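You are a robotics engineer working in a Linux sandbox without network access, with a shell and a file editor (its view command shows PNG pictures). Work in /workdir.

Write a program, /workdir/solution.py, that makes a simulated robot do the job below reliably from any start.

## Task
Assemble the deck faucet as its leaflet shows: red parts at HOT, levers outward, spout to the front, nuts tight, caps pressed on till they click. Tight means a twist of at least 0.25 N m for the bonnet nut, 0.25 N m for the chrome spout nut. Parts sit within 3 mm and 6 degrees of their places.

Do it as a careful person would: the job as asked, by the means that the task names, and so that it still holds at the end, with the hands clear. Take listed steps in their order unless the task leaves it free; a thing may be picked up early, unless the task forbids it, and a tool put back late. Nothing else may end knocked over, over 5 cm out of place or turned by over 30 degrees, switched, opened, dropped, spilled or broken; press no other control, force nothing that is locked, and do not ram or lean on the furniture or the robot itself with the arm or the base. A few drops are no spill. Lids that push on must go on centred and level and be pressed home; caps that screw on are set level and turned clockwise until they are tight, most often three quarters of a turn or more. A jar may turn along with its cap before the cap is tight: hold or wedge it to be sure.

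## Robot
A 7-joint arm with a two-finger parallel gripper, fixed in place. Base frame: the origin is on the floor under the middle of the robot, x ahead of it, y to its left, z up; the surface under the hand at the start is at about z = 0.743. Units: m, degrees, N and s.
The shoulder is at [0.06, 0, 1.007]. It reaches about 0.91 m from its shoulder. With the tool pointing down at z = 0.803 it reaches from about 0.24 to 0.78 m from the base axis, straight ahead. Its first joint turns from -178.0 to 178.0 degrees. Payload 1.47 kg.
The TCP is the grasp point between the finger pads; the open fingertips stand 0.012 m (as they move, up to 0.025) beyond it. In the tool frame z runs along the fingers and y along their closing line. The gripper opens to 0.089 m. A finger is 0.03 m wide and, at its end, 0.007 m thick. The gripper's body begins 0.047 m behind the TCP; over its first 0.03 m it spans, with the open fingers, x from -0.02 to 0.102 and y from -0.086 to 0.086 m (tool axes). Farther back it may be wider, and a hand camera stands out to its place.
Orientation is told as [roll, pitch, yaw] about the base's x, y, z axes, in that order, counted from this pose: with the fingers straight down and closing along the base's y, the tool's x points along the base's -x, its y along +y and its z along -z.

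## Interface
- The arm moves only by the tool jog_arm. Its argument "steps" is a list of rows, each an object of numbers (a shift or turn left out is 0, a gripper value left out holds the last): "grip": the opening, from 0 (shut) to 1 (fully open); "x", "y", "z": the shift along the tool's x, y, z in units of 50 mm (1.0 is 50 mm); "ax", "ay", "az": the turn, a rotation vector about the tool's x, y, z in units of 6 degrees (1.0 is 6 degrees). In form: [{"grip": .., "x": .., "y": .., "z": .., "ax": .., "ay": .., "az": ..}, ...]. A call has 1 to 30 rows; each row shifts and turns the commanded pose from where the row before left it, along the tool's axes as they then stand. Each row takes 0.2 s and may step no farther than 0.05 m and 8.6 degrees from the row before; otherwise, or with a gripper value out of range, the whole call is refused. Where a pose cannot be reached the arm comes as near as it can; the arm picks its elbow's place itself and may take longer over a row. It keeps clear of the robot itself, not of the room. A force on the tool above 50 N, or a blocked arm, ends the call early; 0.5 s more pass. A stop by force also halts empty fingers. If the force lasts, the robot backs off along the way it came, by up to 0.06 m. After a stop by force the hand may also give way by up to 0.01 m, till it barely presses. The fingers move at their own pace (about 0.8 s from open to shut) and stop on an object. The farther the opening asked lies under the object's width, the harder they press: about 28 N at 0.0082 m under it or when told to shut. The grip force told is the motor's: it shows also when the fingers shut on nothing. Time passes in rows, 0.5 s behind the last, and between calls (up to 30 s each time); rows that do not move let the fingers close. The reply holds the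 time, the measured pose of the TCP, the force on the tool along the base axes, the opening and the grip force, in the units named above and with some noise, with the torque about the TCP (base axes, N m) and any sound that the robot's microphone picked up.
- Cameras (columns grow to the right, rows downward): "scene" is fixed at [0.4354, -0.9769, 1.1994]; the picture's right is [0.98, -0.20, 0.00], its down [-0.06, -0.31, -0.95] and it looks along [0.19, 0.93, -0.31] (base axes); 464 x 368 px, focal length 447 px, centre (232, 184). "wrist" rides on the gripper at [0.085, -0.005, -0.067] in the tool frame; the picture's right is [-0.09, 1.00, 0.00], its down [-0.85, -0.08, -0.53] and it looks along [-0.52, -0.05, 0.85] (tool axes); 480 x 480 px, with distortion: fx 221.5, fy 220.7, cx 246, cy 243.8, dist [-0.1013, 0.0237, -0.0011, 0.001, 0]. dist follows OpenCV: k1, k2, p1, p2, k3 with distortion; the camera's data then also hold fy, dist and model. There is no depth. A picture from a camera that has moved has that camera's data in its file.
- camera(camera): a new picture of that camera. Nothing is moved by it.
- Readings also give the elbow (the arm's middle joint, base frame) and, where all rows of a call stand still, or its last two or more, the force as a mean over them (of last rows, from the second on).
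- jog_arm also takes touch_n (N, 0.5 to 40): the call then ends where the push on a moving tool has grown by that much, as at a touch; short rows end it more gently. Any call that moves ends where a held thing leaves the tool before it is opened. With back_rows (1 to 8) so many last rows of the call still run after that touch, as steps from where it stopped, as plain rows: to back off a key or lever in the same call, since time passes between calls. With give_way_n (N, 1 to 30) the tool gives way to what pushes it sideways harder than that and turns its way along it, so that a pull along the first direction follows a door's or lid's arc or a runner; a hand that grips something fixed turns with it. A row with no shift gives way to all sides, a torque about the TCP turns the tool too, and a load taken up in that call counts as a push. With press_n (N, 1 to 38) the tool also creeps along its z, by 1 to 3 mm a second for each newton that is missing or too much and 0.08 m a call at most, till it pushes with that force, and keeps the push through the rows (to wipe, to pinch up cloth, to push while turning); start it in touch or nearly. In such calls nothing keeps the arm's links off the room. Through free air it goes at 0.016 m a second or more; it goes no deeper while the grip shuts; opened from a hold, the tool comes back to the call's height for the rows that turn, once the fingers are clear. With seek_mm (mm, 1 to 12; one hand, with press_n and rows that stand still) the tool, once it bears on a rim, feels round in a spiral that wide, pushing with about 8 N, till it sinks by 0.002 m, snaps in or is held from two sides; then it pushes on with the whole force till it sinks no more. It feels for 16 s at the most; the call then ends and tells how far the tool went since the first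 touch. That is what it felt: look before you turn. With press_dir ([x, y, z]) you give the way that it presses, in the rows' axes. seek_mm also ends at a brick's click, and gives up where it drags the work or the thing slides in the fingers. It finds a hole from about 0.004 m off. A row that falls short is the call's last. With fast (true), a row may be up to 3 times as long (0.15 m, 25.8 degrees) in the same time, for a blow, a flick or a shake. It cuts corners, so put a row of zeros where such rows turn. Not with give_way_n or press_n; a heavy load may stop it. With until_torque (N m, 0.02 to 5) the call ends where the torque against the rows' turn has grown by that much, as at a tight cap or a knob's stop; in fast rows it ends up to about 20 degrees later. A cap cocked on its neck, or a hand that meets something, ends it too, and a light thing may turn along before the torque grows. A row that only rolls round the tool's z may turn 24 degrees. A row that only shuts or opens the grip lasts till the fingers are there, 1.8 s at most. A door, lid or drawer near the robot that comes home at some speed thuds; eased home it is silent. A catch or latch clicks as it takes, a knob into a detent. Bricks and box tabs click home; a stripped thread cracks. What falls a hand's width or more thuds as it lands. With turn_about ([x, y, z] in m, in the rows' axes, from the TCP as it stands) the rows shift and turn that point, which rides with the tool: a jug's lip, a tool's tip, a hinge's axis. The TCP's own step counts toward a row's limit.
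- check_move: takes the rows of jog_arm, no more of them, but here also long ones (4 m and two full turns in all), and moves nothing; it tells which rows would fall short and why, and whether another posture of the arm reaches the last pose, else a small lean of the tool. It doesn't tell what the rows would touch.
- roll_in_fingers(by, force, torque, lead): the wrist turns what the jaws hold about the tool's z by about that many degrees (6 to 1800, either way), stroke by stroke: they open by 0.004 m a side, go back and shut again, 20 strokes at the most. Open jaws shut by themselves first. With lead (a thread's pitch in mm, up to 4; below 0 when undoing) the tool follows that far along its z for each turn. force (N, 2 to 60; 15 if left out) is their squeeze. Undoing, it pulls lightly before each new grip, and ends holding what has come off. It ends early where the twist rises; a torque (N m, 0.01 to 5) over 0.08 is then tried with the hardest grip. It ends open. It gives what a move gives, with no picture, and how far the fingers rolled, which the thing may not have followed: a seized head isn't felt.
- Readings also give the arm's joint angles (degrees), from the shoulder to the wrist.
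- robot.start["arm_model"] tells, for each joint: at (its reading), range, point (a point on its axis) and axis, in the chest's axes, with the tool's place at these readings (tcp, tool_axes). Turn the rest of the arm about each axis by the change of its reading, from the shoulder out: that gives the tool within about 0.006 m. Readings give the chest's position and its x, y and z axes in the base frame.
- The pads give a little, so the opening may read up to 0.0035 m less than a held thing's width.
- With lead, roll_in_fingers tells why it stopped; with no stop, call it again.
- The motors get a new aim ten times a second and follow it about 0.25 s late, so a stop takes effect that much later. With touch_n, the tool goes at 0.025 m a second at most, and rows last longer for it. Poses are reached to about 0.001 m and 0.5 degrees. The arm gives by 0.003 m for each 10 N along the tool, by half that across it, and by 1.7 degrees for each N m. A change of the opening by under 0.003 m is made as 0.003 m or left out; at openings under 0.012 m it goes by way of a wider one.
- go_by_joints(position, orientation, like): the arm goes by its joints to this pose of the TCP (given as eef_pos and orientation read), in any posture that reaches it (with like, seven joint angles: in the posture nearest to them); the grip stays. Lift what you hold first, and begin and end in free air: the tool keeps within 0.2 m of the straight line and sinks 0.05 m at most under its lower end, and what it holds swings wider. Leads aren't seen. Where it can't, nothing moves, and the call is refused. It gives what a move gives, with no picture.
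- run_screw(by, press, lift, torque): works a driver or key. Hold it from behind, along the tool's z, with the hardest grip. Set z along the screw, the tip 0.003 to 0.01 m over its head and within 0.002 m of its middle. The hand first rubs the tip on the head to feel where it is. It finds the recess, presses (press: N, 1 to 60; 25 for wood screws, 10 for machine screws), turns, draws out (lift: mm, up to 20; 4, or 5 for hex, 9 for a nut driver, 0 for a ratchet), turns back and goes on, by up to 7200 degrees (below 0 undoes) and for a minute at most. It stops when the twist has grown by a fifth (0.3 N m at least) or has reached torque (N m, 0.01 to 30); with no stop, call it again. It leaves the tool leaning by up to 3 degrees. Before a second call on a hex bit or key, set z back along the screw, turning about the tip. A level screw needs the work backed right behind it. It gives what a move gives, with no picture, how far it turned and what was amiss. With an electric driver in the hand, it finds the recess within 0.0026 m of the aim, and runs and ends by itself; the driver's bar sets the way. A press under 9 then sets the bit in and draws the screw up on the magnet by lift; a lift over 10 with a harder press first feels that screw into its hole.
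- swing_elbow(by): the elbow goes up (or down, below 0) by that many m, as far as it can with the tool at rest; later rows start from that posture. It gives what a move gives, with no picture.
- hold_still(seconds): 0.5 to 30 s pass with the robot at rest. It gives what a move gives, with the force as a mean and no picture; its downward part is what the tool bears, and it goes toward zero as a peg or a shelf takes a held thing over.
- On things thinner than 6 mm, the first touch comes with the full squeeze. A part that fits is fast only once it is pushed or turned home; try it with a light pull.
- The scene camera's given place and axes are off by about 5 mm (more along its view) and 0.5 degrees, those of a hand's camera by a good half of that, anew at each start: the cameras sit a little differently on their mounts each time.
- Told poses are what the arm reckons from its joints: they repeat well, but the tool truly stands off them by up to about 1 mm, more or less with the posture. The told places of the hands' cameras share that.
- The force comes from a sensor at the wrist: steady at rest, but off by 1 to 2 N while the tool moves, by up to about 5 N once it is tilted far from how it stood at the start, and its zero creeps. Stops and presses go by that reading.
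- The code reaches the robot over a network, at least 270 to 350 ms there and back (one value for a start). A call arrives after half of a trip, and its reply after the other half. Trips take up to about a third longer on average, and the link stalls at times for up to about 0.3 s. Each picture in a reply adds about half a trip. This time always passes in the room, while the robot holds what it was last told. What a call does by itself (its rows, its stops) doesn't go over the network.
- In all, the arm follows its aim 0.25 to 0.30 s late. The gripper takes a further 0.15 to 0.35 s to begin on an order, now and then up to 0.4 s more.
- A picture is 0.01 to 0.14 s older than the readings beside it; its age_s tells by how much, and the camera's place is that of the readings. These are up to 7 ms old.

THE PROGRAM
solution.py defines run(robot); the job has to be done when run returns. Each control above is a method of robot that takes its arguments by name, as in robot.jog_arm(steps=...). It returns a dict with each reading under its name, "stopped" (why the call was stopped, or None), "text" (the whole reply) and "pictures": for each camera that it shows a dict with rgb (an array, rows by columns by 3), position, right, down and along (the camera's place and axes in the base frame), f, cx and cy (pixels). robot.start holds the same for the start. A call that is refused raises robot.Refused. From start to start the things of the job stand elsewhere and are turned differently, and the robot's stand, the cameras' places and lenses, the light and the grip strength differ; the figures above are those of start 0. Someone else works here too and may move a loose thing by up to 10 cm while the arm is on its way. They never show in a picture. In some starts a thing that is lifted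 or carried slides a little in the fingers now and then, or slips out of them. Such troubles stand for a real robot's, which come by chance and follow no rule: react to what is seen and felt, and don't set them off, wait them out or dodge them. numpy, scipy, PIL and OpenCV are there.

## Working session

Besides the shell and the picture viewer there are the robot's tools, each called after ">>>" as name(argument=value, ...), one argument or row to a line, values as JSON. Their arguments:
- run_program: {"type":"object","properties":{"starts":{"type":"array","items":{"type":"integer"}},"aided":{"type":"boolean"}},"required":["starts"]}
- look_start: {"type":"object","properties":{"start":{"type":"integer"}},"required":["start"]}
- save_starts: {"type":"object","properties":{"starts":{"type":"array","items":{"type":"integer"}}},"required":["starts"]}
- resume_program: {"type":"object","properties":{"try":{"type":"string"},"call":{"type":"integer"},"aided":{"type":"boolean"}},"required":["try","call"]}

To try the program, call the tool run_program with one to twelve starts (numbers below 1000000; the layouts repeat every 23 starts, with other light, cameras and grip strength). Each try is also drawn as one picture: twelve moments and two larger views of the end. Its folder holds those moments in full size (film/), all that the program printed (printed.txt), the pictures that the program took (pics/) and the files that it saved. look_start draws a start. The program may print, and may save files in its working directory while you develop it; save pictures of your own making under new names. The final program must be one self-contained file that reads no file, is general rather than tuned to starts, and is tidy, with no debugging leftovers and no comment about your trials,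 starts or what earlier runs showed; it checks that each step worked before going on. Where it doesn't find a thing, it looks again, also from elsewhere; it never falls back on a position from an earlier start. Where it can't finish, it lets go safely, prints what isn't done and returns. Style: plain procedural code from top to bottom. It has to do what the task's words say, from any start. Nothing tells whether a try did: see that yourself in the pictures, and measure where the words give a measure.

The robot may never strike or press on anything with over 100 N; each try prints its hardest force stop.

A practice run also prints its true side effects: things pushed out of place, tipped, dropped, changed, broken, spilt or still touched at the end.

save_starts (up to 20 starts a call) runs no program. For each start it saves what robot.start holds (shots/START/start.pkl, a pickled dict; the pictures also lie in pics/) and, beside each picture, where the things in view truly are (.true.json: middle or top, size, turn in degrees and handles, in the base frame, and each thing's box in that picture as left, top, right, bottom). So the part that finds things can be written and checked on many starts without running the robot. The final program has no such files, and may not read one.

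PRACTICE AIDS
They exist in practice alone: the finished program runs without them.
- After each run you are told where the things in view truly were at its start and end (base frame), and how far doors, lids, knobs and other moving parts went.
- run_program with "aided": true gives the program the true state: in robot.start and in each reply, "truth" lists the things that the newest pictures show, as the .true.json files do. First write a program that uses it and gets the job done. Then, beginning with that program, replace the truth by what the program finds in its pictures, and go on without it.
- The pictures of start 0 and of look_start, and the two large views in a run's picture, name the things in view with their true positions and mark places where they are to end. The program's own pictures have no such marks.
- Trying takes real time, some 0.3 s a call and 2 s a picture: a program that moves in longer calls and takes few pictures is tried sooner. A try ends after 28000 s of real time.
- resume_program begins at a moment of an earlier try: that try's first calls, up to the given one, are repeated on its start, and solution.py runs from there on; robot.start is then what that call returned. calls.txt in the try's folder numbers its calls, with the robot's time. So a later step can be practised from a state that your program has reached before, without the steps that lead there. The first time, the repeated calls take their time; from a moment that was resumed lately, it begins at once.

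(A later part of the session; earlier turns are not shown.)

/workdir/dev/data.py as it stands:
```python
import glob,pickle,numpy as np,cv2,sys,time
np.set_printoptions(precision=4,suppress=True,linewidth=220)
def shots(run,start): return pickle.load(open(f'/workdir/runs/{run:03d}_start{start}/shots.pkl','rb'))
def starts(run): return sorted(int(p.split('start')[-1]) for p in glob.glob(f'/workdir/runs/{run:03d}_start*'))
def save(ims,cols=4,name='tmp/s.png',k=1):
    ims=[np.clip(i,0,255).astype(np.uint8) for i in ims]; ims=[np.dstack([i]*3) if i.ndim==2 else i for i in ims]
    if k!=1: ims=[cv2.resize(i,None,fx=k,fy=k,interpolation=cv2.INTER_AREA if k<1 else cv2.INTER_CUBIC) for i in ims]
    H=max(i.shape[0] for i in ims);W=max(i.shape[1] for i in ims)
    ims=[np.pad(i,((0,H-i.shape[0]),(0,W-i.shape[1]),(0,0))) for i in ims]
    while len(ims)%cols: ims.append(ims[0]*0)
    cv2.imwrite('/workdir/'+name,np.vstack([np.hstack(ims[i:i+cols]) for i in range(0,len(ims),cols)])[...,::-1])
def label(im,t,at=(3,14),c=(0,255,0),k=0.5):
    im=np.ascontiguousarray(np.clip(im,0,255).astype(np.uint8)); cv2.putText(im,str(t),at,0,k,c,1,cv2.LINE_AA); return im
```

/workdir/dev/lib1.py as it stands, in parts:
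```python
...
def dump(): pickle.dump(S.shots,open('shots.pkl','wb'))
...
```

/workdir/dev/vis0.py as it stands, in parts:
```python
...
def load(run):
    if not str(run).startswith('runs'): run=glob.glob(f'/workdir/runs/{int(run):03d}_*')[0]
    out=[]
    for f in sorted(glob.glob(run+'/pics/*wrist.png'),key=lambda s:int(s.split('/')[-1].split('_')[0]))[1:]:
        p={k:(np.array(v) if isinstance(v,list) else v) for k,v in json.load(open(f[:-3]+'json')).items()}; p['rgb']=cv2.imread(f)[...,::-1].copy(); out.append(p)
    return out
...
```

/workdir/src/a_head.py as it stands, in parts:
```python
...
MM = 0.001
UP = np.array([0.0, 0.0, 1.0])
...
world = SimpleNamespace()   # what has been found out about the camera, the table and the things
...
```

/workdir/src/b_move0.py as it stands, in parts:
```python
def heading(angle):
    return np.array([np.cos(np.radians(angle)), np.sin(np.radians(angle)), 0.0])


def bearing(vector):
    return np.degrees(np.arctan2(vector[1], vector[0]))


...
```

View /workdir/tmp/s.png

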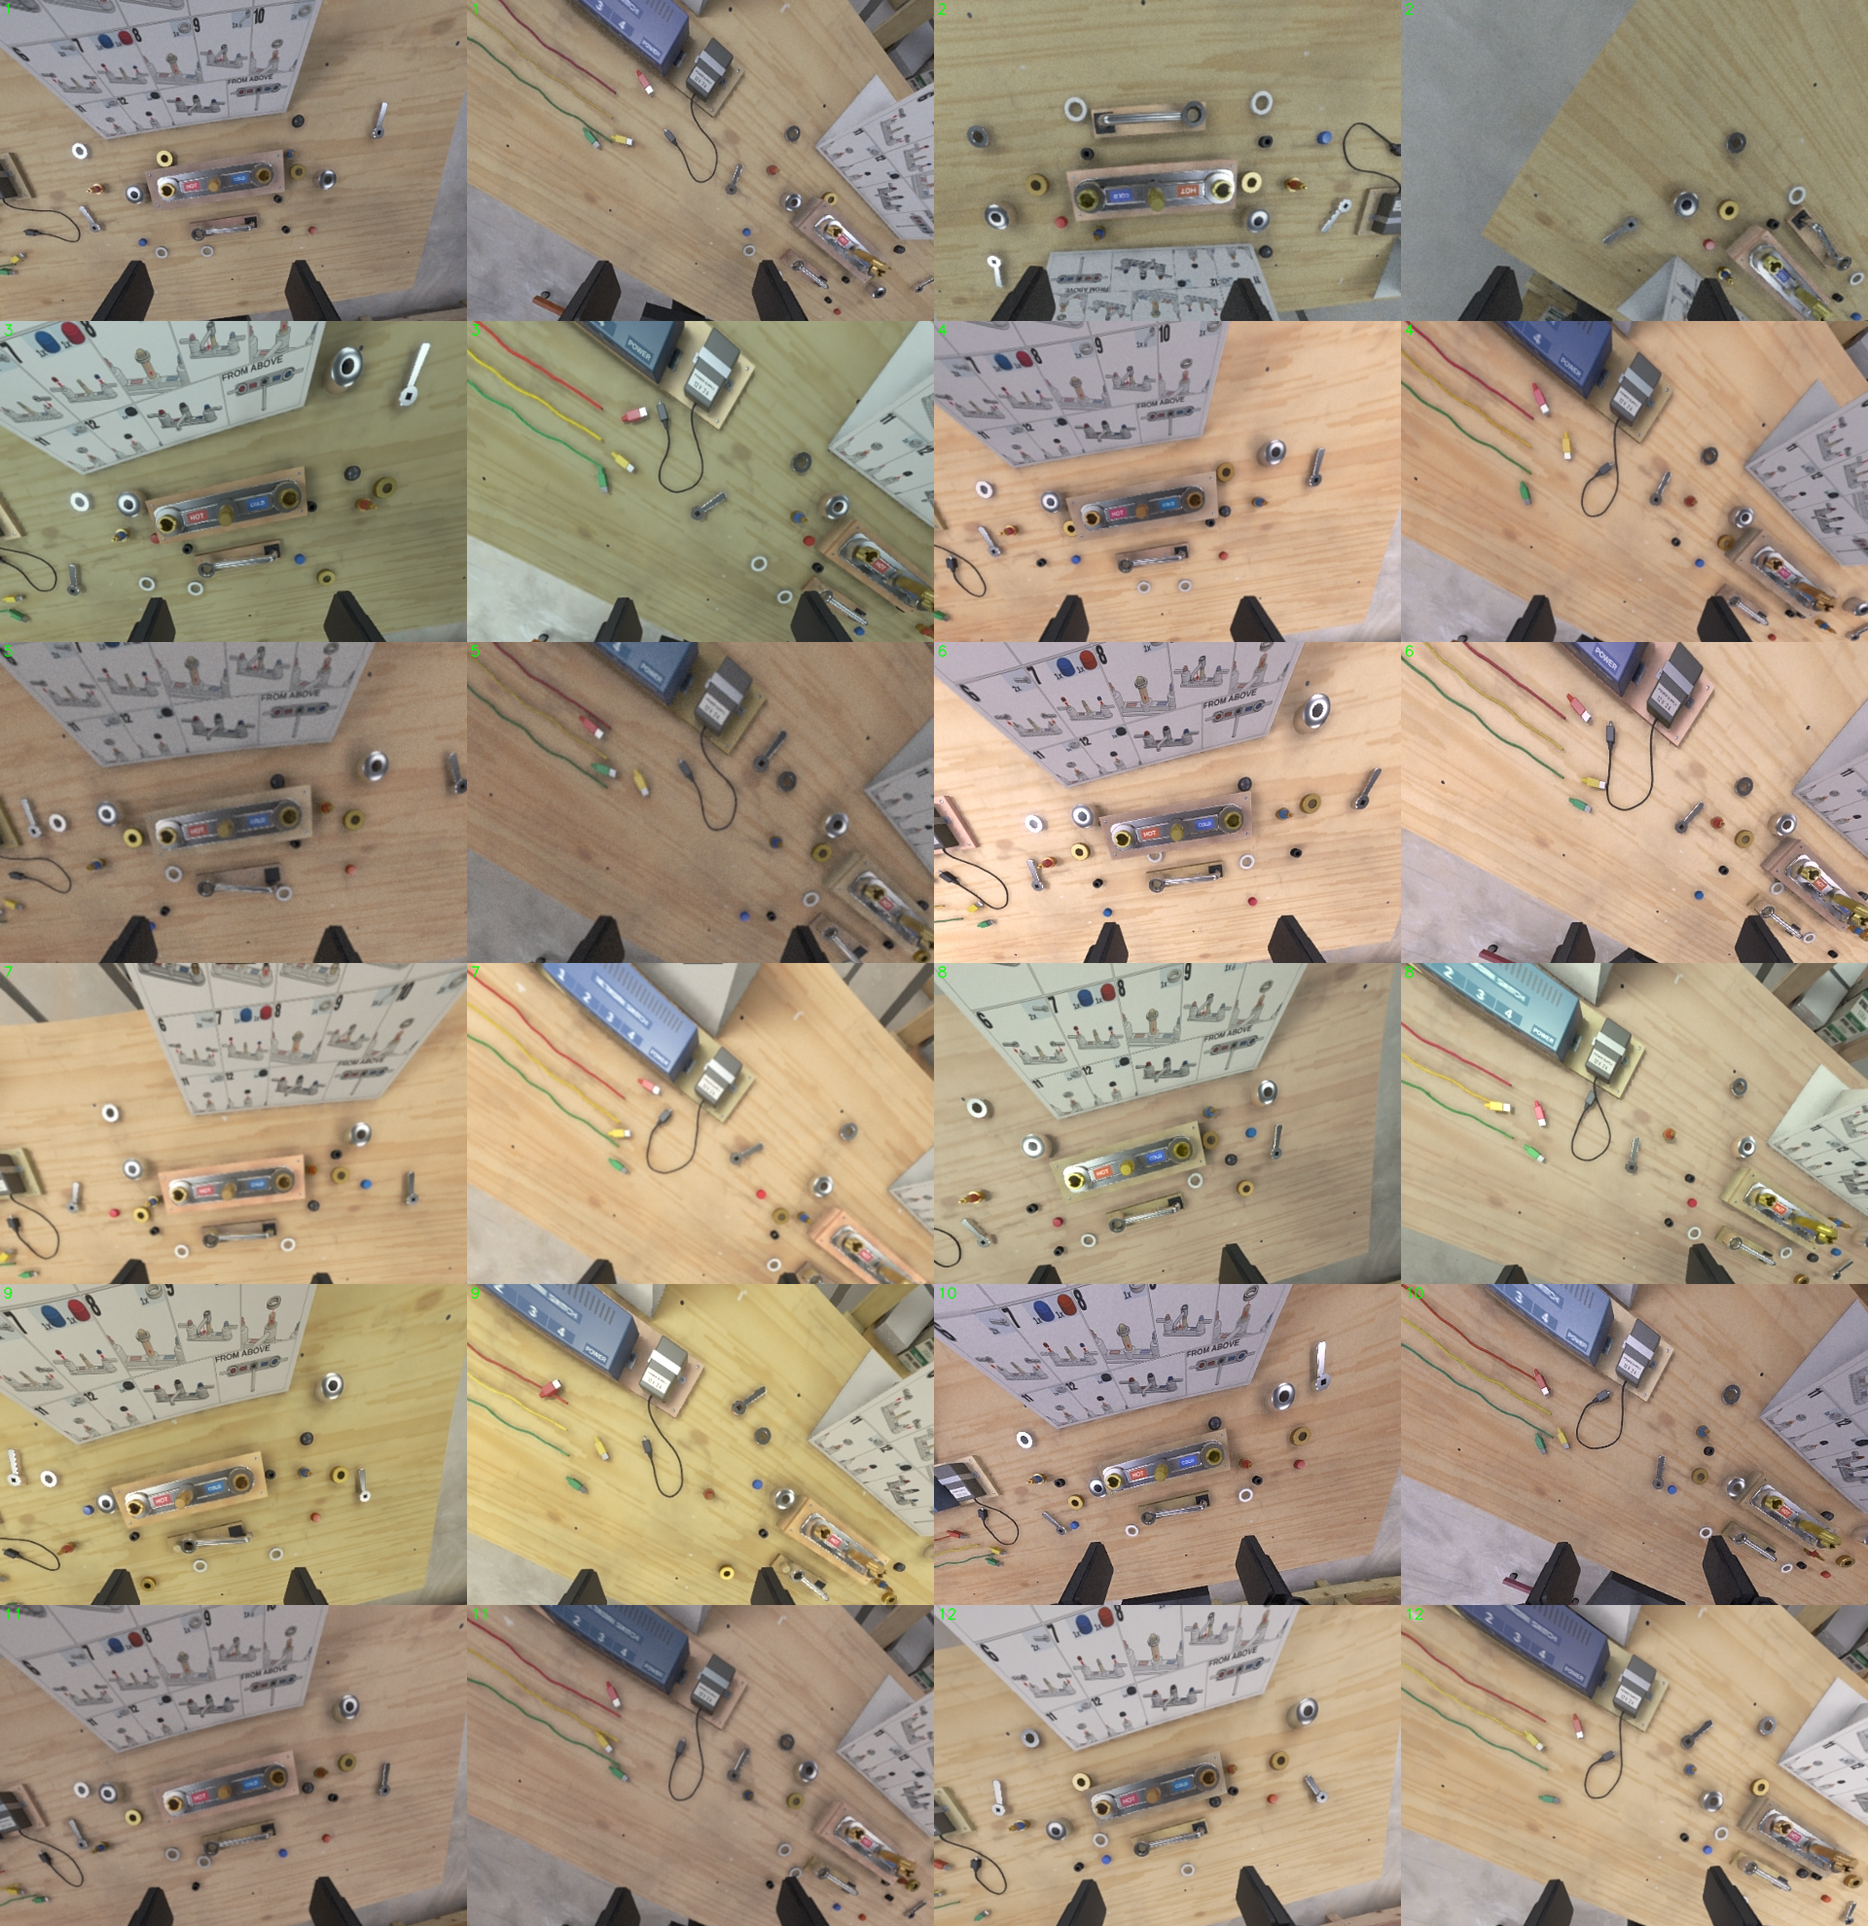

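```bash
cd /workdir; cat > src/c_cam.py <<'EOF'


# ---------------------------------------------------------------- the hand camera

def digest(picture, hand, opening):
    """A view: the picture as log brightness, redness and yellowness, and where the hand hides it."""
    red, green, blue = np.log(picture["rgb"].astype(np.float32) + 12).transpose(2, 0, 1)
    tones = np.dstack([(red + green + blue) / 3, red - green, (red + green) / 2 - blue])
    axes = Rotation.from_matrix(np.c_[picture["right"], picture["down"], picture["along"]]).as_matrix()
    view = SimpleNamespace(
        tones=cv2.GaussianBlur(tones, (0, 0), 0.7), place=np.array(picture["position"]), axes=axes,
        focal=np.array([picture["f"], picture.get("fy", picture["f"])]),
        centre=np.array([picture["cx"], picture["cy"]]), lens=picture.get("dist", np.zeros(5)),
        free=np.zeros(tones.shape[:2], np.float32))
    view.free[3:-3, 3:-3] = 1
    for side in (-1, 1):
        corners = [(x, side * (opening / 2 + y), z + fingertip(opening))
                   for x in (-0.018, 0.018) for y, z in ((-0.001, 0.002), (0.009, 0.002), (-0.001, -0.06), (0.05, -0.06))]
        outline = project(view, hand[0] + np.array(corners) @ hand[1].T)
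        cv2.fillConvexPoly(view.free, cv2.convexHull(outline.astype(np.int32)), 0)
    view.free[int(project(view, hand[0] - 0.022 * hand[1][:, 2])[1]):] = 0
    return view


def camera_pose(view):
    return view.place + view.axes @ world.mount[:3], view.axes @ cv2.Rodrigues(world.mount[3:])[0]


def project(view, points):
    place, axes = camera_pose(view)
    x, y, z = np.moveaxis((points - place) @ axes, -1, 0)
    z = np.maximum(z, 0.3 * np.hypot(x, y) + 1e-6)
    x, y = x / z, y / z
    k1, k2, p1, p2, k3 = view.lens
    r2 = x * x + y * y
    gain = 1 + r2 * (k1 + r2 * (k2 + r2 * k3)) + 2 * p1 * y + 2 * p2 * x
    return np.stack([x * gain + p2 * r2, y * gain + p1 * r2], -1) * view.focal + view.centre


def sample(image, pixels):
    flat = pixels.reshape(-1, pixels.shape[-2], 2).astype(np.float32)
    return cv2.remap(image, flat, None, cv2.INTER_LINEAR).reshape(pixels.shape[:-1] + image.shape[2:])


def grid(centre, half, step):
    """Level square grid of points; rows run along x."""
    ticks = np.arange(-round(half / step), round(half / step) + 1) * step
    return centre + np.stack(np.meshgrid(ticks, ticks, [0.0], indexing="ij"), -1)[:, :, 0]


def blur(image, sigma):
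    return cv2.GaussianBlur(np.float32(image), (0, 0), sigma)


def fingertip(opening):
    """How far the fingertips stand beyond the TCP."""
    return np.sqrt(0.055 ** 2 - (opening / 2 - 0.009) ** 2) - 0.0299
EOF
cat > tmp/cal.py <<'EOF'
import sys; sys.path.insert(0,'dev')
from data import *
for f in ('a_head','b_move0','c_cam'): exec(open(f'src/{f}.py').read())
def calibrate(views,centre):
    pts=grid(np.r_[centre[:2],world.table],0.3,0.01)
    col=np.concatenate([sample(v.tones,project(v,pts))[sample(v.free,project(v,pts))>0.9] for v in views])
    world.wood=np.median(col,0)
    for v in views:
        t=blur(v.tones,1.5); 
        lev=cv2.medianBlur(np.uint8(t[...,0]*40),41)/40
        v.wood=np.float32(cv2.erode(np.uint8((np.linalg.norm(t[...,1:]-world.wood[1:],axis=-1)<0.14)&(abs(t[...,0]-lev)<0.2)&(v.free>0)),np.ones((9,9))))
    for sigma,step in ((4,0.012),(2,0.008),(1,0.005)):
        pts=grid(np.r_[centre[:2],0],0.5,step).reshape(-1,3)
        imgs=[]
        for v in views:
            g=(v.tones[...,0]-0.7*v.tones[...,2])*v.wood
            imgs.append(blur(g,sigma)/(blur(v.wood,sigma)+1e-6)-blur(g,3*sigma)/(blur(v.wood,3*sigma)+1e-6))
        P=pts+world.table*UP
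        W=np.array([(sample(blur(v.wood,sigma),project(v,P)[:, None].reshape(-1,int(len(P)**.5),2)).ravel()>0.9)*(np.linalg.norm(P-v.place,axis=1)<0.65) for v in views])
        keep=W.sum(0)>2; pts=pts[keep][:32000]; W=W[:,keep][:,:32000]
        def f(x):
            world.mount=x[:6]; world.table=x[6]
            I=np.array([sample(g,project(v,pts+x[6]*UP)) for g,v in zip(imgs,views)])
            return (I-(I*W).sum(0)/W.sum(0))[W]
        x=np.r_[world.mount,world.table]
        for it in range(6):
            r=f(x); h=0.0007*sigma*np.array([1,1,1,2,2,2,1])
            J=np.array([(f(x+d)-f(x-d))/2 for d in np.diag(h)]).T/h
            w=1/(1+(r/(3*np.median(abs(r))))**2)
            dx=-np.linalg.solve(J.T@(J*w[:,None]),J.T@(r*w)); x=x+1.5*dx
        f(x)
        print('  ',sigma,len(pts),np.round(x*1000,2),np.round(abs(dx).max()*1000,2),'rms',np.median(abs(r)).round(4))
if __name__=='__main__':
  out={}
  for s in starts(16):
    S=shots(16,s); world.mount=np.zeros(6); world.table=0.743
    V=[digest(k['pic'],(k['p'],k['R']),k['r']['opening']) for k in S[:-1]]
    sp=[t for t in S[5]['truth'] if 'swing' in t['name']][0]
    t=time.time(); print(s,'true table',np.median([t['foot_top_z'][0] for t in S[5]['truth']]))
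    calibrate(V,np.array(sp['centre'])); print('  wood',world.wood,round(time.time()-t,1)); out[s]=(world.mount,world.table,world.wood)
  pickle.dump(out,open('tmp/cal16.pkl','wb'))
EOF
python3 tmp/cal.py
```

```text
1 true table 0.74
   4 3067 [ -0.93   1.55  -0.06   0.98  -2.09  -0.29 739.61] 0.08 rms 0.0026
   2 7483 [ -0.69   2.18   0.06   1.95  -2.29   0.13 740.01] 0.01 rms 0.0028
   1 20122 [ -0.46   2.56  -0.02   2.65  -2.63   0.07 740.07] 0.01 rms 0.0031
  wood [4.963  0.1044 0.2067] 2.0
2 true table 0.73
   4 2393 [  1.15   5.56   3.43   6.91   6.07   1.11 731.47] 0.14 rms 0.0035
   2 5804 [  1.67   4.91   2.35   5.28   5.89   1.25 730.73] 0.03 rms 0.0041
   1 15659 [  2.12   4.57   2.3    4.66   5.4    1.15 730.55] 0.02 rms 0.0048
  wood [4.9085 0.0464 0.2172] 1.6
3 true table 0.7384999999999999
   4 2989 [ -2.73   0.22   1.02  -4.86  -1.45  -0.44 738.05] 0.07 rms 0.0026
   2 7203 [ -2.34   0.15   1.23  -4.68  -2.09  -0.85 737.78] 0.01 rms 0.0026
   1 19283 [ -2.24   0.23   1.3   -4.46  -2.18  -0.76 737.77] 0.0 rms 0.0023
  wood [4.8827 0.0007 0.2433] 1.9
4 true table 0.736
   4 3045 [ -3.18   4.23   1.06   1.89   0.17   0.53 735.06] 0.09 rms 0.0025
   2 7355 [ -2.28   4.66   0.08   2.28  -1.12   0.99 735.43] 0.02 rms 0.0027
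   1 19706 [ -2.09   4.69  -0.05   2.24  -1.36   1.17 735.5 ] 0.01 rms 0.0026
  wood [5.1693 0.1706 0.2636] 2.0
5 true table 0.74
   4 3142 [  0.44   0.9   -0.24  -1.44   2.37  -4.01 741.  ] 0.02 rms 0.0028
   2 7554 [  0.36   0.71  -0.02  -1.64   2.56  -4.28 740.52] 0.01 rms 0.0037
   1 20162 [  0.31   0.72  -0.12  -1.67   2.72  -4.03 740.53] 0.01 rms 0.0045
  wood [4.9573 0.1476 0.2417] 2.0
6 true table 0.733
   4 3126 [ -3.61  -1.67   3.07  -0.92   6.6   -3.02 733.81] 0.06 rms 0.0027
   2 7539 [ -3.44  -1.56   3.22  -0.41   6.33  -3.53 733.24] 0.05 rms 0.0028
   1 20172 [ -3.28  -1.19   2.94   0.13   6.12  -3.43 733.39] 0.01 rms 0.0028
  wood [5.1983 0.1534 0.2299] 2.0
7 true table 0.736
   4 3438 [  0.51   2.65   2.14  -0.45   2.83  -0.66 735.58] 0.02 rms 0.0022
   2 8249 [  0.93   2.83   1.68  -0.35   2.28  -1.04 735.52] 0.01 rms 0.0023
   1 22005 [  0.97   2.89   1.67  -0.25   2.19  -1.17 735.48] 0.0 rms 0.0021
  wood [5.2649 0.1462 0.3231] 2.1
8 true table 0.737
   4 3199 [  1.1    1.44   3.63  -2.69   0.64  -3.2  736.75] 0.03 rms 0.0021
   2 7669 [  1.56   2.2    3.27  -1.24   0.18  -3.33 737.31] 0.0 rms 0.0021
   1 20494 [  1.6    2.56   3.14  -0.65   0.18  -3.36 737.48] 0.0 rms 0.0021
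  wood [5.1527 0.0863 0.2234] 2.0
9 true table 0.749
   4 3295 [  3.39   0.62   1.16   0.48   7.27  -2.87 750.31] 0.15 rms 0.0027
   2 7848 [  3.83   1.12   1.51   1.36   7.23  -2.29 750.23] 0.02 rms 0.0028
   1 21038 [  3.9    1.31   1.46   1.71   7.23  -2.14 750.25] 0.01 rms 0.0025
  wood [5.0994 0.0926 0.409 ] 2.1
10 true table 0.739
   4 3012 [ -0.7    1.17  -4.52  -2.71  -3.49  -3.12 740.55] 0.2 rms 0.003
   2 7377 [ -1.75   0.5   -3.23  -3.25  -1.5   -3.49 739.12] 0.04 rms 0.0036
   1 19815 [ -1.5    0.6   -3.23  -2.93  -1.71  -3.5  738.78] 0.02 rms 0.004
  wood [5.0208 0.171  0.2372] 1.9
11 true table 0.737
   4 3091 [  1.94   3.17   4.56   1.63  -4.15   2.18 735.82] 0.02 rms 0.0022
   2 7451 [  2.     3.83   3.29   2.39  -4.11   2.36 736.4 ] 0.02 rms 0.0026
   1 20085 [  1.98   4.     3.18   2.63  -4.04   2.37 736.3 ] 0.01 rms 0.0028
  wood [4.9934 0.1458 0.2062] 2.1
12 true table 0.75
   4 3269 [  0.91   1.78  -1.3   -4.49   1.73  -0.64 750.25] 0.13 rms 0.0024
   2 7823 [  0.95   1.56  -0.09  -4.68   1.69  -0.87 749.58] 0.03 rms 0.0024
   1 21083 [  1.03   1.71  -0.06  -4.42   1.63  -0.8  749.55] 0.0 rms 0.0021
  wood [5.1759 0.1183 0.2506] 2.1
```

```bash
cd /workdir; cat >> dev/data.py <<'EOF'
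KN={'rubber valve seat':'seat','red valve cartridge':'red cartridge','blue valve cartridge':'blue cartridge','bonnet nut':'bonnet nut','chrome valve cover':'cover','faucet lever':'lever','red index button':'red button','blue index button':'blue button','white bearing ring':'ring','swing spout':'spout','chrome spout nut':'spout nut','black dome cap':'cap'}
def uu(a): return np.array([np.cos(np.radians(a)),np.sin(np.radians(a)),0])
def tpart(t):
    k=KN[t['name']]; c=np.r_[t['centre'][:2],t['foot_top_z'][0]]; y=t['yaw']
    if k=='lever': c=c-(t['size'][0]-t['size'][1])/2*uu(y)
    if k=='spout': y=y-90; c=c-(t['size'][1]-t['size'][0])/2*uu(y)
    return dict(kind=k,at=c,yaw=y,tilt=t['tilt'],size=t['size'])
def tparts(S):
    T={}
    for k in S:
        for t in k['truth'] or []:
            if t['name'] in KN: T[(t['name'],tuple(np.round(t['centre'],2)))]=tpart(t)
    return sorted(T.values(),key=lambda t:list(KN.values()).index(t['kind']))
EOF
cat > tmp/a.py <<'EOF'
import sys; sys.path.insert(0,'dev')
from data import *
for f in ('a_head','b_move0','c_cam'): exec(open(f'src/{f}.py').read())
C=pickle.load(open('tmp/cal16.pkl','rb')); ims=[]
for s in starts(16)[:9]:
    S=shots(16,s); world.mount,world.table,world.wood=C[s]
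    V=[digest(k['pic'],(k['p'],k['R']),k['r']['opening']) for k in S[:-1]]
    for v,k in zip(V,S): v.rgb=k['pic']['rgb']
    T=tparts(S); rows=[[],[]]
    for t in T:
        P=grid(t['at']+0.012*UP,0.035,0.0007)
        vs=sorted([v for v in V if sample(v.free,project(v,P)).min()>0.9],key=lambda v:np.linalg.norm(v.place-t['at']))
        for j in (0,1): rows[j].append(sample(vs[j].rgb,project(vs[j],P)) if len(vs)>j else np.zeros((101,101,3)))
    for r in rows: ims+=r+[r[0]*0]*(18-len(r))
    print(s,[ (t['centre'],t['size'],t['yaw']) for k in S for t in k['truth'] if 'leaf' in t['name']][:1], {t['name'] for k in S for t in k['truth'] if t['name'] not in KN})
save(ims,18)
EOF
python3 tmp/a.py
```

```text
1 [] set()
2 [] set()
3 [] set()
4 [] set()
5 [] set()
6 [] set()
7 [] set()
8 [] set()
9 [] set()
```

View /workdir/tmp/s.png

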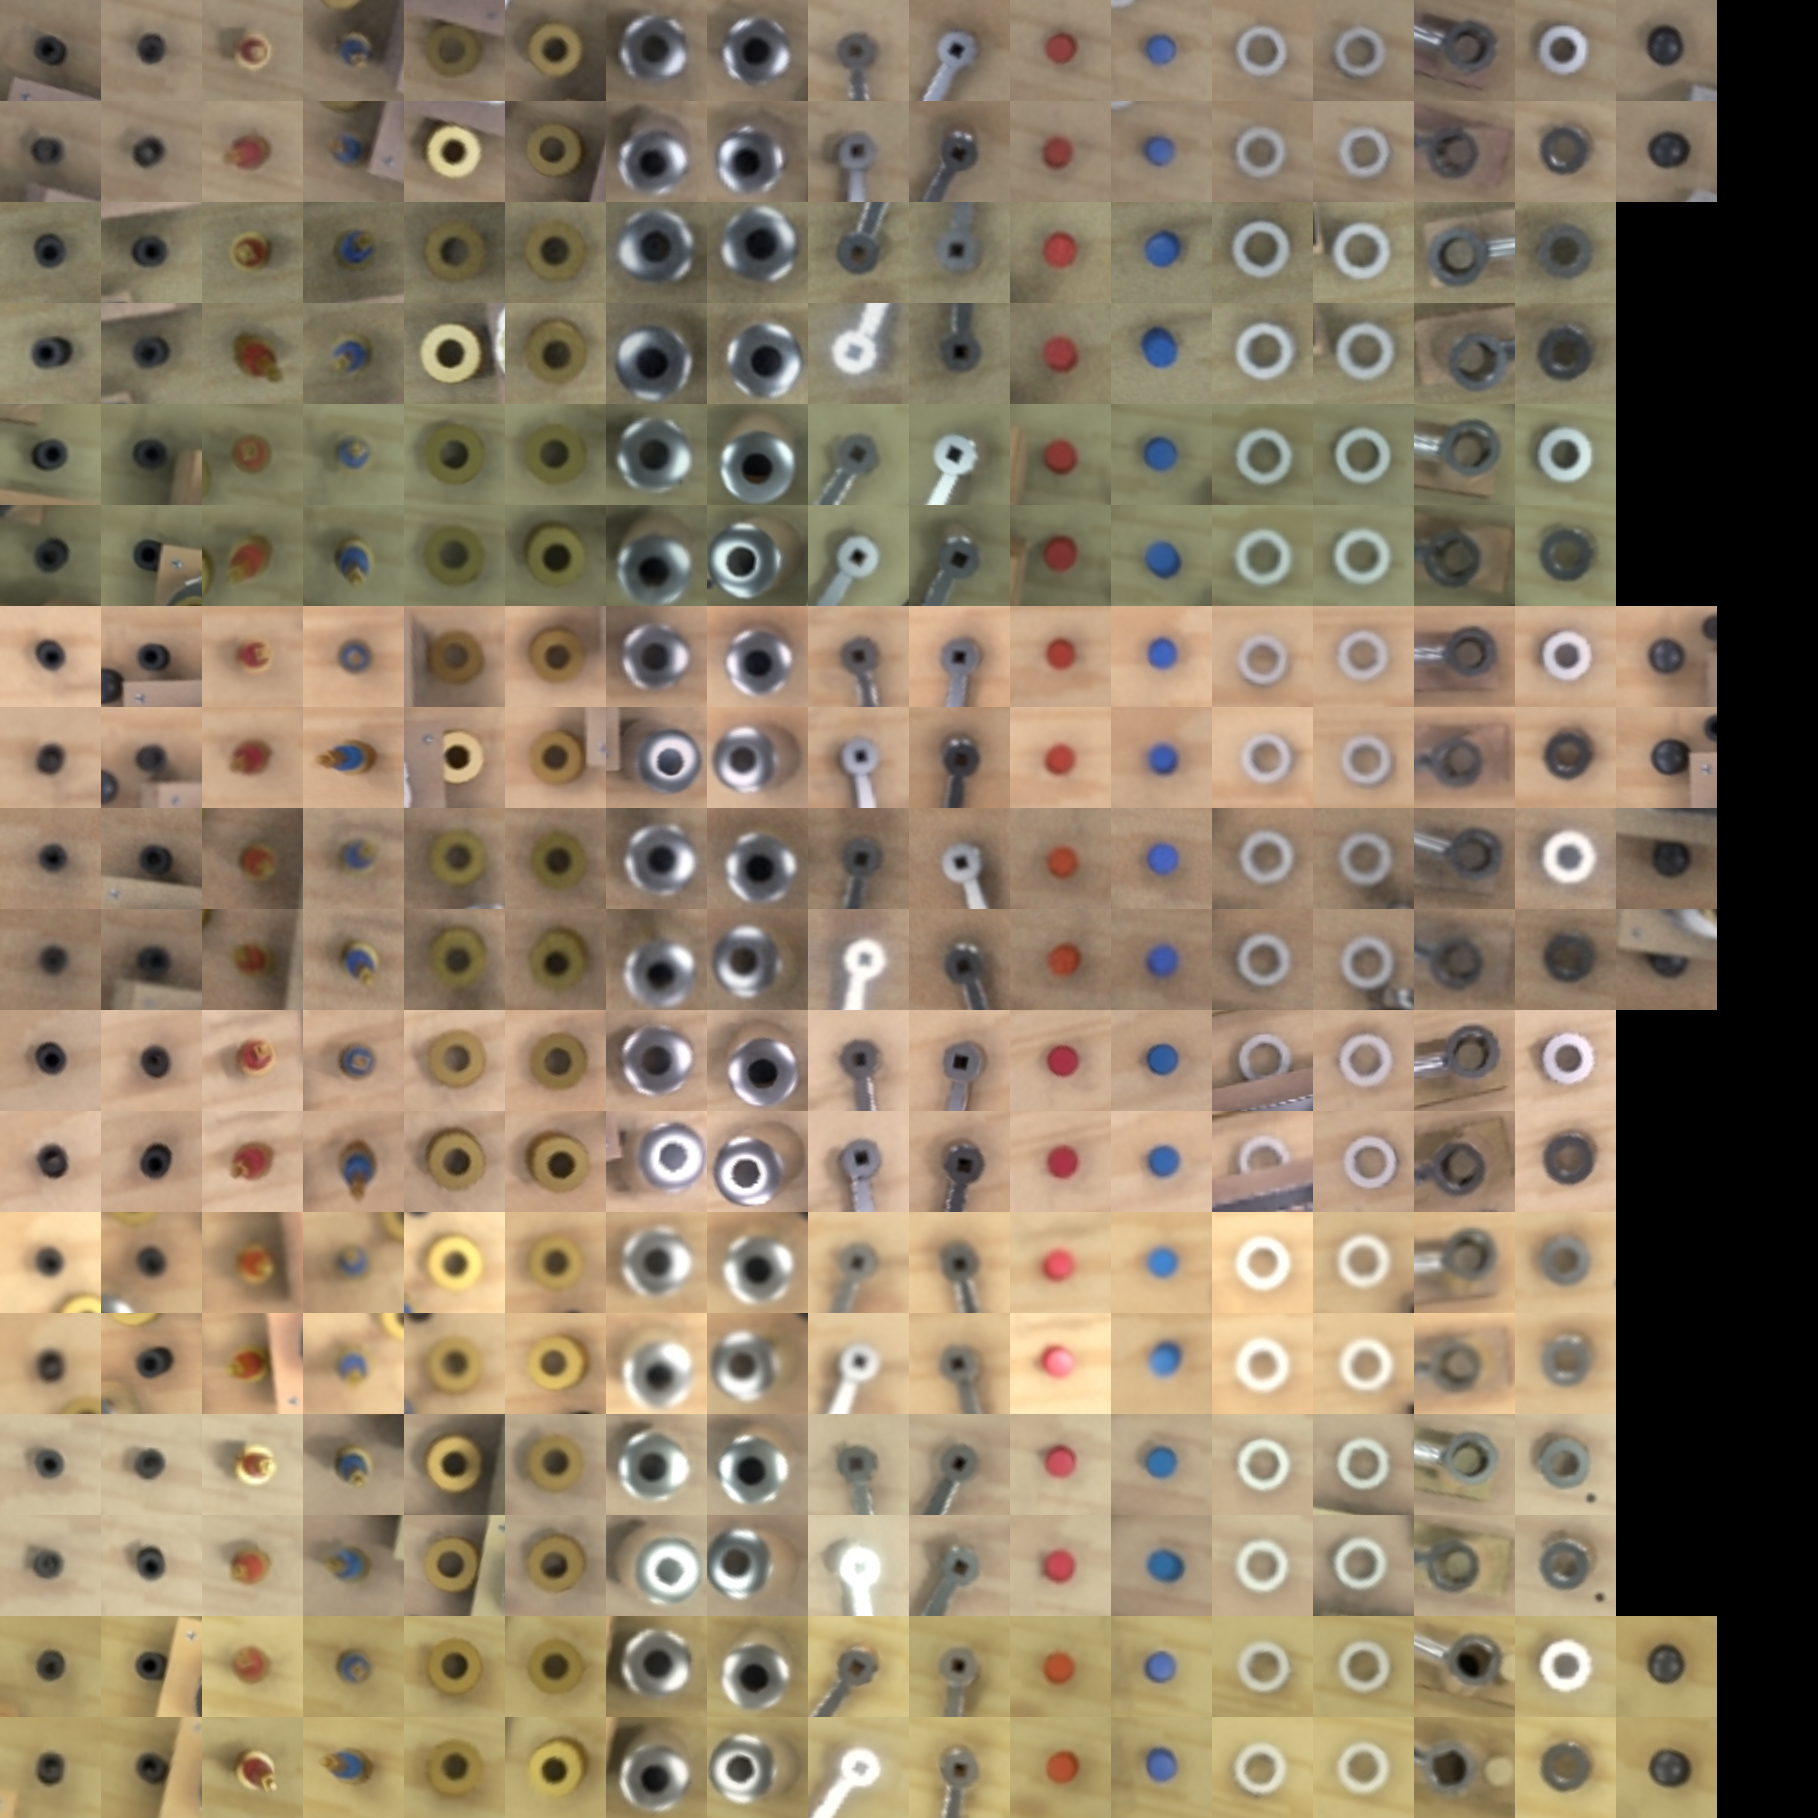

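```bash
cd /workdir; cat > tmp/f.py <<'EOF'
import sys; sys.path.insert(0,'dev')
from data import *
for f in ('a_head','b_move0','c_cam'): exec(open(f'src/{f}.py').read())
def fuse(views,points):
    T=[];W=[]
    for v in views:
        px=project(v,points); d=v.place-points
        T.append(sample(v.tones,px)); W.append((sample(v.free,px)>0.99)*(d[...,2]/np.linalg.norm(d,axis=-1))**6+1e-9)
    T=np.array(T);W=np.array(W)[...,None]
    return (T*W).sum(0)/W.sum(0)
def peaks(score,least,gap):
    idx=np.argwhere((score>least)&(score>=cv2.dilate(score,np.ones((gap,gap)))))
    return sorted(map(tuple,idx),key=lambda i:-score[i])
def find_faucet(views):
    P=grid(np.array([0.45,0,world.table+0.075]),0.75,0.003)
    t=blur(fuse(views,P),1.5)
    reds=peaks(t[...,1]-0.3*t[...,2],0.2,7)[:30]; blues=peaks(-t[...,2]-0.3*t[...,1],0.18,7)[:40]
    out=[]
    for r in reds:
        for b in blues:
            span=P[r]-P[b]; s=np.linalg.norm(span)/0.1034
            if not 0.85<s<1.17: continue
            mid=(P[r]+P[b])/2; yaw=bearing(span)-90
            A=np.array([heading(yaw),heading(yaw+90),UP])*s*MM
            def tone(q): 
                Q=mid+np.array(q)@A
                return np.array([np.median(sample(v.tones,project(v,Q)),0) for v in views if sample(v.free,project(v,Q)).min()>0.9] or [[5,0,0]])
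            R=np.median(tone([(x,52+y,0) for x in(-6,6) for y in (-9,0,9)])[:,1])
            B=-np.median(tone([(x,-52+y,0) for x in(-6,6) for y in (-9,0,9)])[:,2])
            Y=[np.median(tone([13*heading(a)+[0,y,17] for a in range(15,360,30)])[:,2]) for y in (-101,101)]
            N=np.median(tone([(x,y,-3) for x in (-17,17) for y in (-70,-50,-30,30,50,70)])[:,2])
            out.append((min(R,B,min(Y)-abs(N)),mid,yaw,s,np.round([R,B,*Y,N],2)))
    return sorted(out,key=lambda o:-o[0])
if __name__=='__main__':
  C=pickle.load(open('tmp/cal16.pkl','rb')); ims=[]; F={}
  for s in starts(16):
    S=shots(16,s); world.mount,world.table,world.wood=C[s]
    V=[digest(k['pic'],(k['p'],k['R']),k['r']['opening']) for k in S[:-1]]
    o=find_faucet(V[:3]); sp=[t for t in tparts(S) if t['kind']=='spout'][0]; sc=sp['size'][1]/0.167
    print(s,round(sc,3),sp['yaw']+90,'|',round(o[0][0],2),o[0][1],round(o[0][2],1),round(o[0][3],3),o[0][4],[round(float(k[0]),2) for k in o[1:3]])
    F[s]=(o[0][1],o[0][2],sc)
    A=np.array([heading(o[0][2]),heading(o[0][2]+90),UP])*sc
    print('     spout in faucet frame',np.round((sp['at']-o[0][1])@A.T/sc**2*1000)[:2])
    P=o[0][1]*[1,1,0]+world.table*UP+grid(np.array([0,0,0.062]),0.2,0.0007)[200:-200]@A
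    for j in (5,): ims.append(label(sample(S[j]['pic']['rgb'],project(V[j],P)),s))
  save(ims,3); pickle.dump(F,open('tmp/f16.pkl','wb'))
EOF
python3 tmp/f.py
```

```text
1 0.964 -15.0 | 0.02 [ 0.6255 -0.2355  0.8151] -13.6 0.866 [ 0.37  0.45  0.38  0.09 -0.07] [0.0, 0.0]
     spout in faucet frame [-121.   76.]
2 1.09 -171.0 | -0.01 [ 0.696  -0.297   0.8056] 86.2 0.872 [0.05 0.54 0.2  0.22 0.21] []
     spout in faucet frame [208. -58.]
3 1.072 -8.0 | 0.21 [ 0.6345 -0.1605  0.8128] -10.7 1.093 [ 0.21  0.48  0.43  0.33 -0.02] [0.13, 0.04]
     spout in faucet frame [-116.   56.]
4 0.952 1.0 | 0.28 [ 0.6705 -0.087   0.8105] 1.8 0.929 [ 0.46  0.54  0.36  0.34 -0.07] [-0.0]
     spout in faucet frame [-123.   74.]
5 1.006 -16.0 | 0.23 [ 0.6495 -0.1695  0.8155] -8.1 1.026 [ 0.37  0.35  0.3   0.25 -0.02] [0.22, 0.19]
     spout in faucet frame [-119.   54.]
6 1.012 13.0 | 0.26 [0.666  0.0675 0.8084] 13.6 0.985 [ 0.38  0.53  0.44  0.3  -0.05] [0.18, 0.14]
     spout in faucet frame [-116.   74.]
7 0.994 6.0 | 0.3 [ 0.651  -0.0195  0.8105] 6.5 1.022 [0.34 0.3  0.41 0.36 0.06] [0.0, 0.0]
     spout in faucet frame [-119.   60.]
8 0.994 -11.0 | 0.43 [ 0.6435 -0.1995  0.8125] -11.3 1.036 [0.43 0.47 0.56 0.47 0.01] [0.28]
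     spout in faucet frame [-120.   59.]Traceback (most recent call last):
  File "/workdir/tmp/f.py", line 40, in <module>
    print(s,round(sc,3),sp['yaw']+90,'|',round(o[0][0],2),o[0][1],round(o[0][2],1),round(o[0][3],3),o[0][4],[round(float(k[0]),2) for k in o[1:3]])
                                               ~^^^
IndexError: list index out of range
```

View /workdir/tmp/s.png

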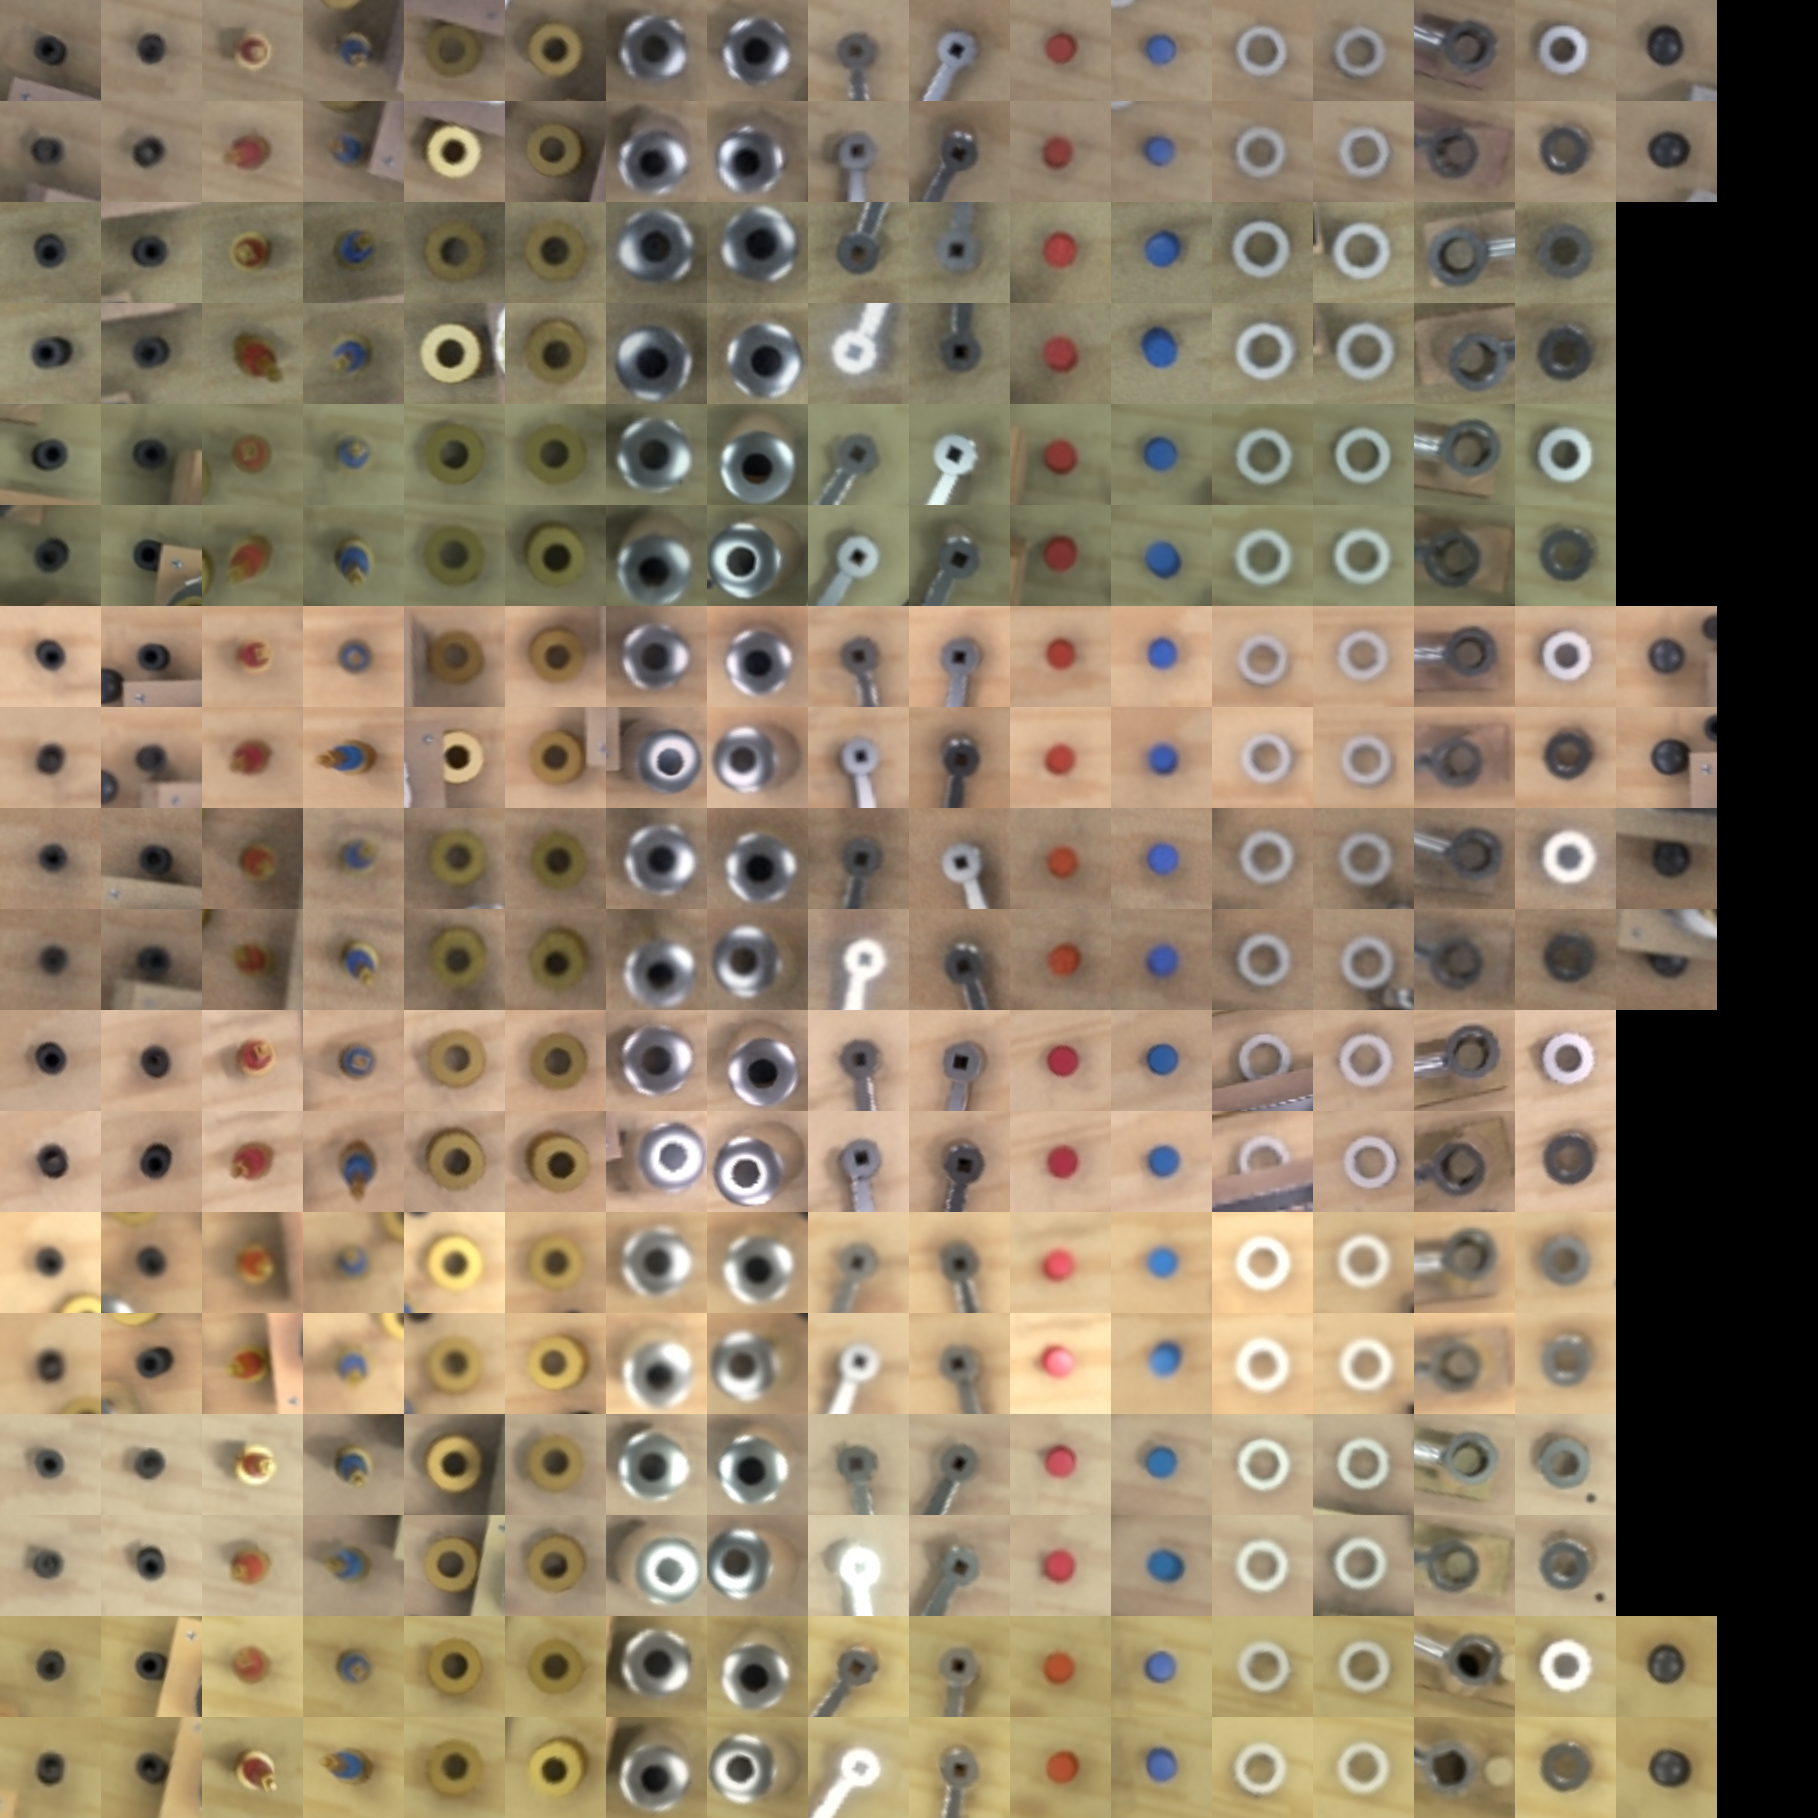

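```bash
cd /workdir; rm -f tmp/s.png; python3 - <<'EOF'
s=open('tmp/f.py').read()
a=s.index('def find_faucet'); b=s.index("if __name__")
s=s[:a]+'''def frame(yaw): return np.array([heading(yaw),heading(yaw+90),UP])
def find_faucet(views):
    P=grid(np.array([0.45,0,world.table+0.078]),0.75,0.003)
    t=blur(fuse(views,P),1)
    blues=peaks(blur(-t[...,2],2),0.08,3)[:150]
    lab=np.array([(x,y,0) for x in (-7,0,7) for y in (41,47,57,63)]); ring=np.array([11*heading(a)+[0,101,0] for a in range(0,360,30)])
    plate=np.array([(x,y,0) for x in (-19,19) for y in (25,40,55,70)]+[(x,y,0) for x in (-6,6) for y in (27,77)])
    Z=np.array([lab,-lab,ring,-ring,plate,-plate])*MM
    poses=[(y,s) for y in range(-180,180,3) for s in (0.9,0.95,1,1.05,1.1)]
    Q=np.array([Z@frame(y)*s for y,s in poses]); off=Q[:,1].mean(1)
    out=[]
    for b in blues:
        px=((Q-off[:,None,None])[...,:2]/0.003+b)[...,::-1]
        m=sample(t,px); mm=m.mean(2)
        grey=np.linalg.norm(m[:,4:,:,1:],axis=-1).mean((1,2))
        T=np.c_[mm[:,0,1],-mm[:,1,2],mm[:,2,2],mm[:,3,2]]
        sc=(T.min(1)+T.mean(1))/2-grey; k=sc.argmax()
        out.append((sc[k],P[b]-off[k],*poses[k],np.round(np.r_[T[k],grey[k]],2)))
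    out=sorted(out,key=lambda o:-o[0])
    return out[:1]+[o for o in out if np.linalg.norm(o[1]-out[0][1])>0.03]
'''+s[b:].replace('V[:3]','V[3:8]')
open('tmp/f.py','w').write(s)
EOF
python3 tmp/f.py
```

```text
1 0.964 -15.0 | 0.24 [ 0.6285 -0.2348  0.8181] -15 1 [0.32 0.26 0.38 0.3  0.05] [-0.0, -0.0]
     spout in faucet frame [-126.   71.]
2 1.09 -171.0 | 0.2 [ 0.6419 -0.0175  0.8086] -171 1.1 [0.2  0.25 0.33 0.34 0.04] [-0.02, -0.03]
     spout in faucet frame [-112.   71.]
3 1.072 -8.0 | 0.23 [ 0.6327 -0.1707  0.8158] -6 1.05 [0.25 0.29 0.45 0.36 0.06] [0.02, -0.0]
     spout in faucet frame [-110.   75.]
4 0.952 1.0 | 0.26 [ 0.6724 -0.0857  0.8135] 3 0.95 [0.4  0.28 0.36 0.36 0.06] [0.0, 0.0]
     spout in faucet frame [-124.   75.]
5 1.006 -16.0 | 0.18 [ 0.6507 -0.1827  0.8185] -6 1.05 [0.26 0.18 0.34 0.26 0.04] [0.03, 0.01]
     spout in faucet frame [-119.   72.]
6 1.012 13.0 | 0.23 [0.6675 0.0712 0.8114] 15 1 [0.33 0.26 0.44 0.39 0.08] [0.0, -0.01]
     spout in faucet frame [-117.   74.]
7 0.994 6.0 | 0.14 [ 0.6546 -0.0293  0.8135] 6 1 [0.28 0.16 0.42 0.38 0.09] [0.01, -0.0]
     spout in faucet frame [-123.   69.]
8 0.994 -11.0 | 0.23 [ 0.6411 -0.2126  0.8155] -9 1 [0.28 0.22 0.59 0.63 0.1 ] [-0.01, -0.02]
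     spout in faucet frame [-117.   78.]
9 0.982 -19.0 | 0.11 [ 0.6138 -0.2101  0.8283] -12 1 [0.32 0.16 0.52 0.45 0.15] [0.01, -0.01]
     spout in faucet frame [-118.   45.]
10 1.066 2.0 | 0.33 [ 0.654  -0.0689  0.8168] 3 1.1 [0.38 0.37 0.54 0.44 0.07] [0.03, -0.0]
     spout in faucet frame [-113.   71.]
11 1.006 -3.0 | 0.26 [ 0.6777 -0.1311  0.8143] -3 1 [0.39 0.25 0.41 0.44 0.05] [0.01, -0.01]
     spout in faucet frame [-118.   71.]
12 1.06 -31.0 | 0.24 [ 0.5313 -0.4087  0.8275] -30 1.05 [0.37 0.23 0.34 0.37 0.05] [0.04, 0.01]
     spout in faucet frame [-113.   74.]
```

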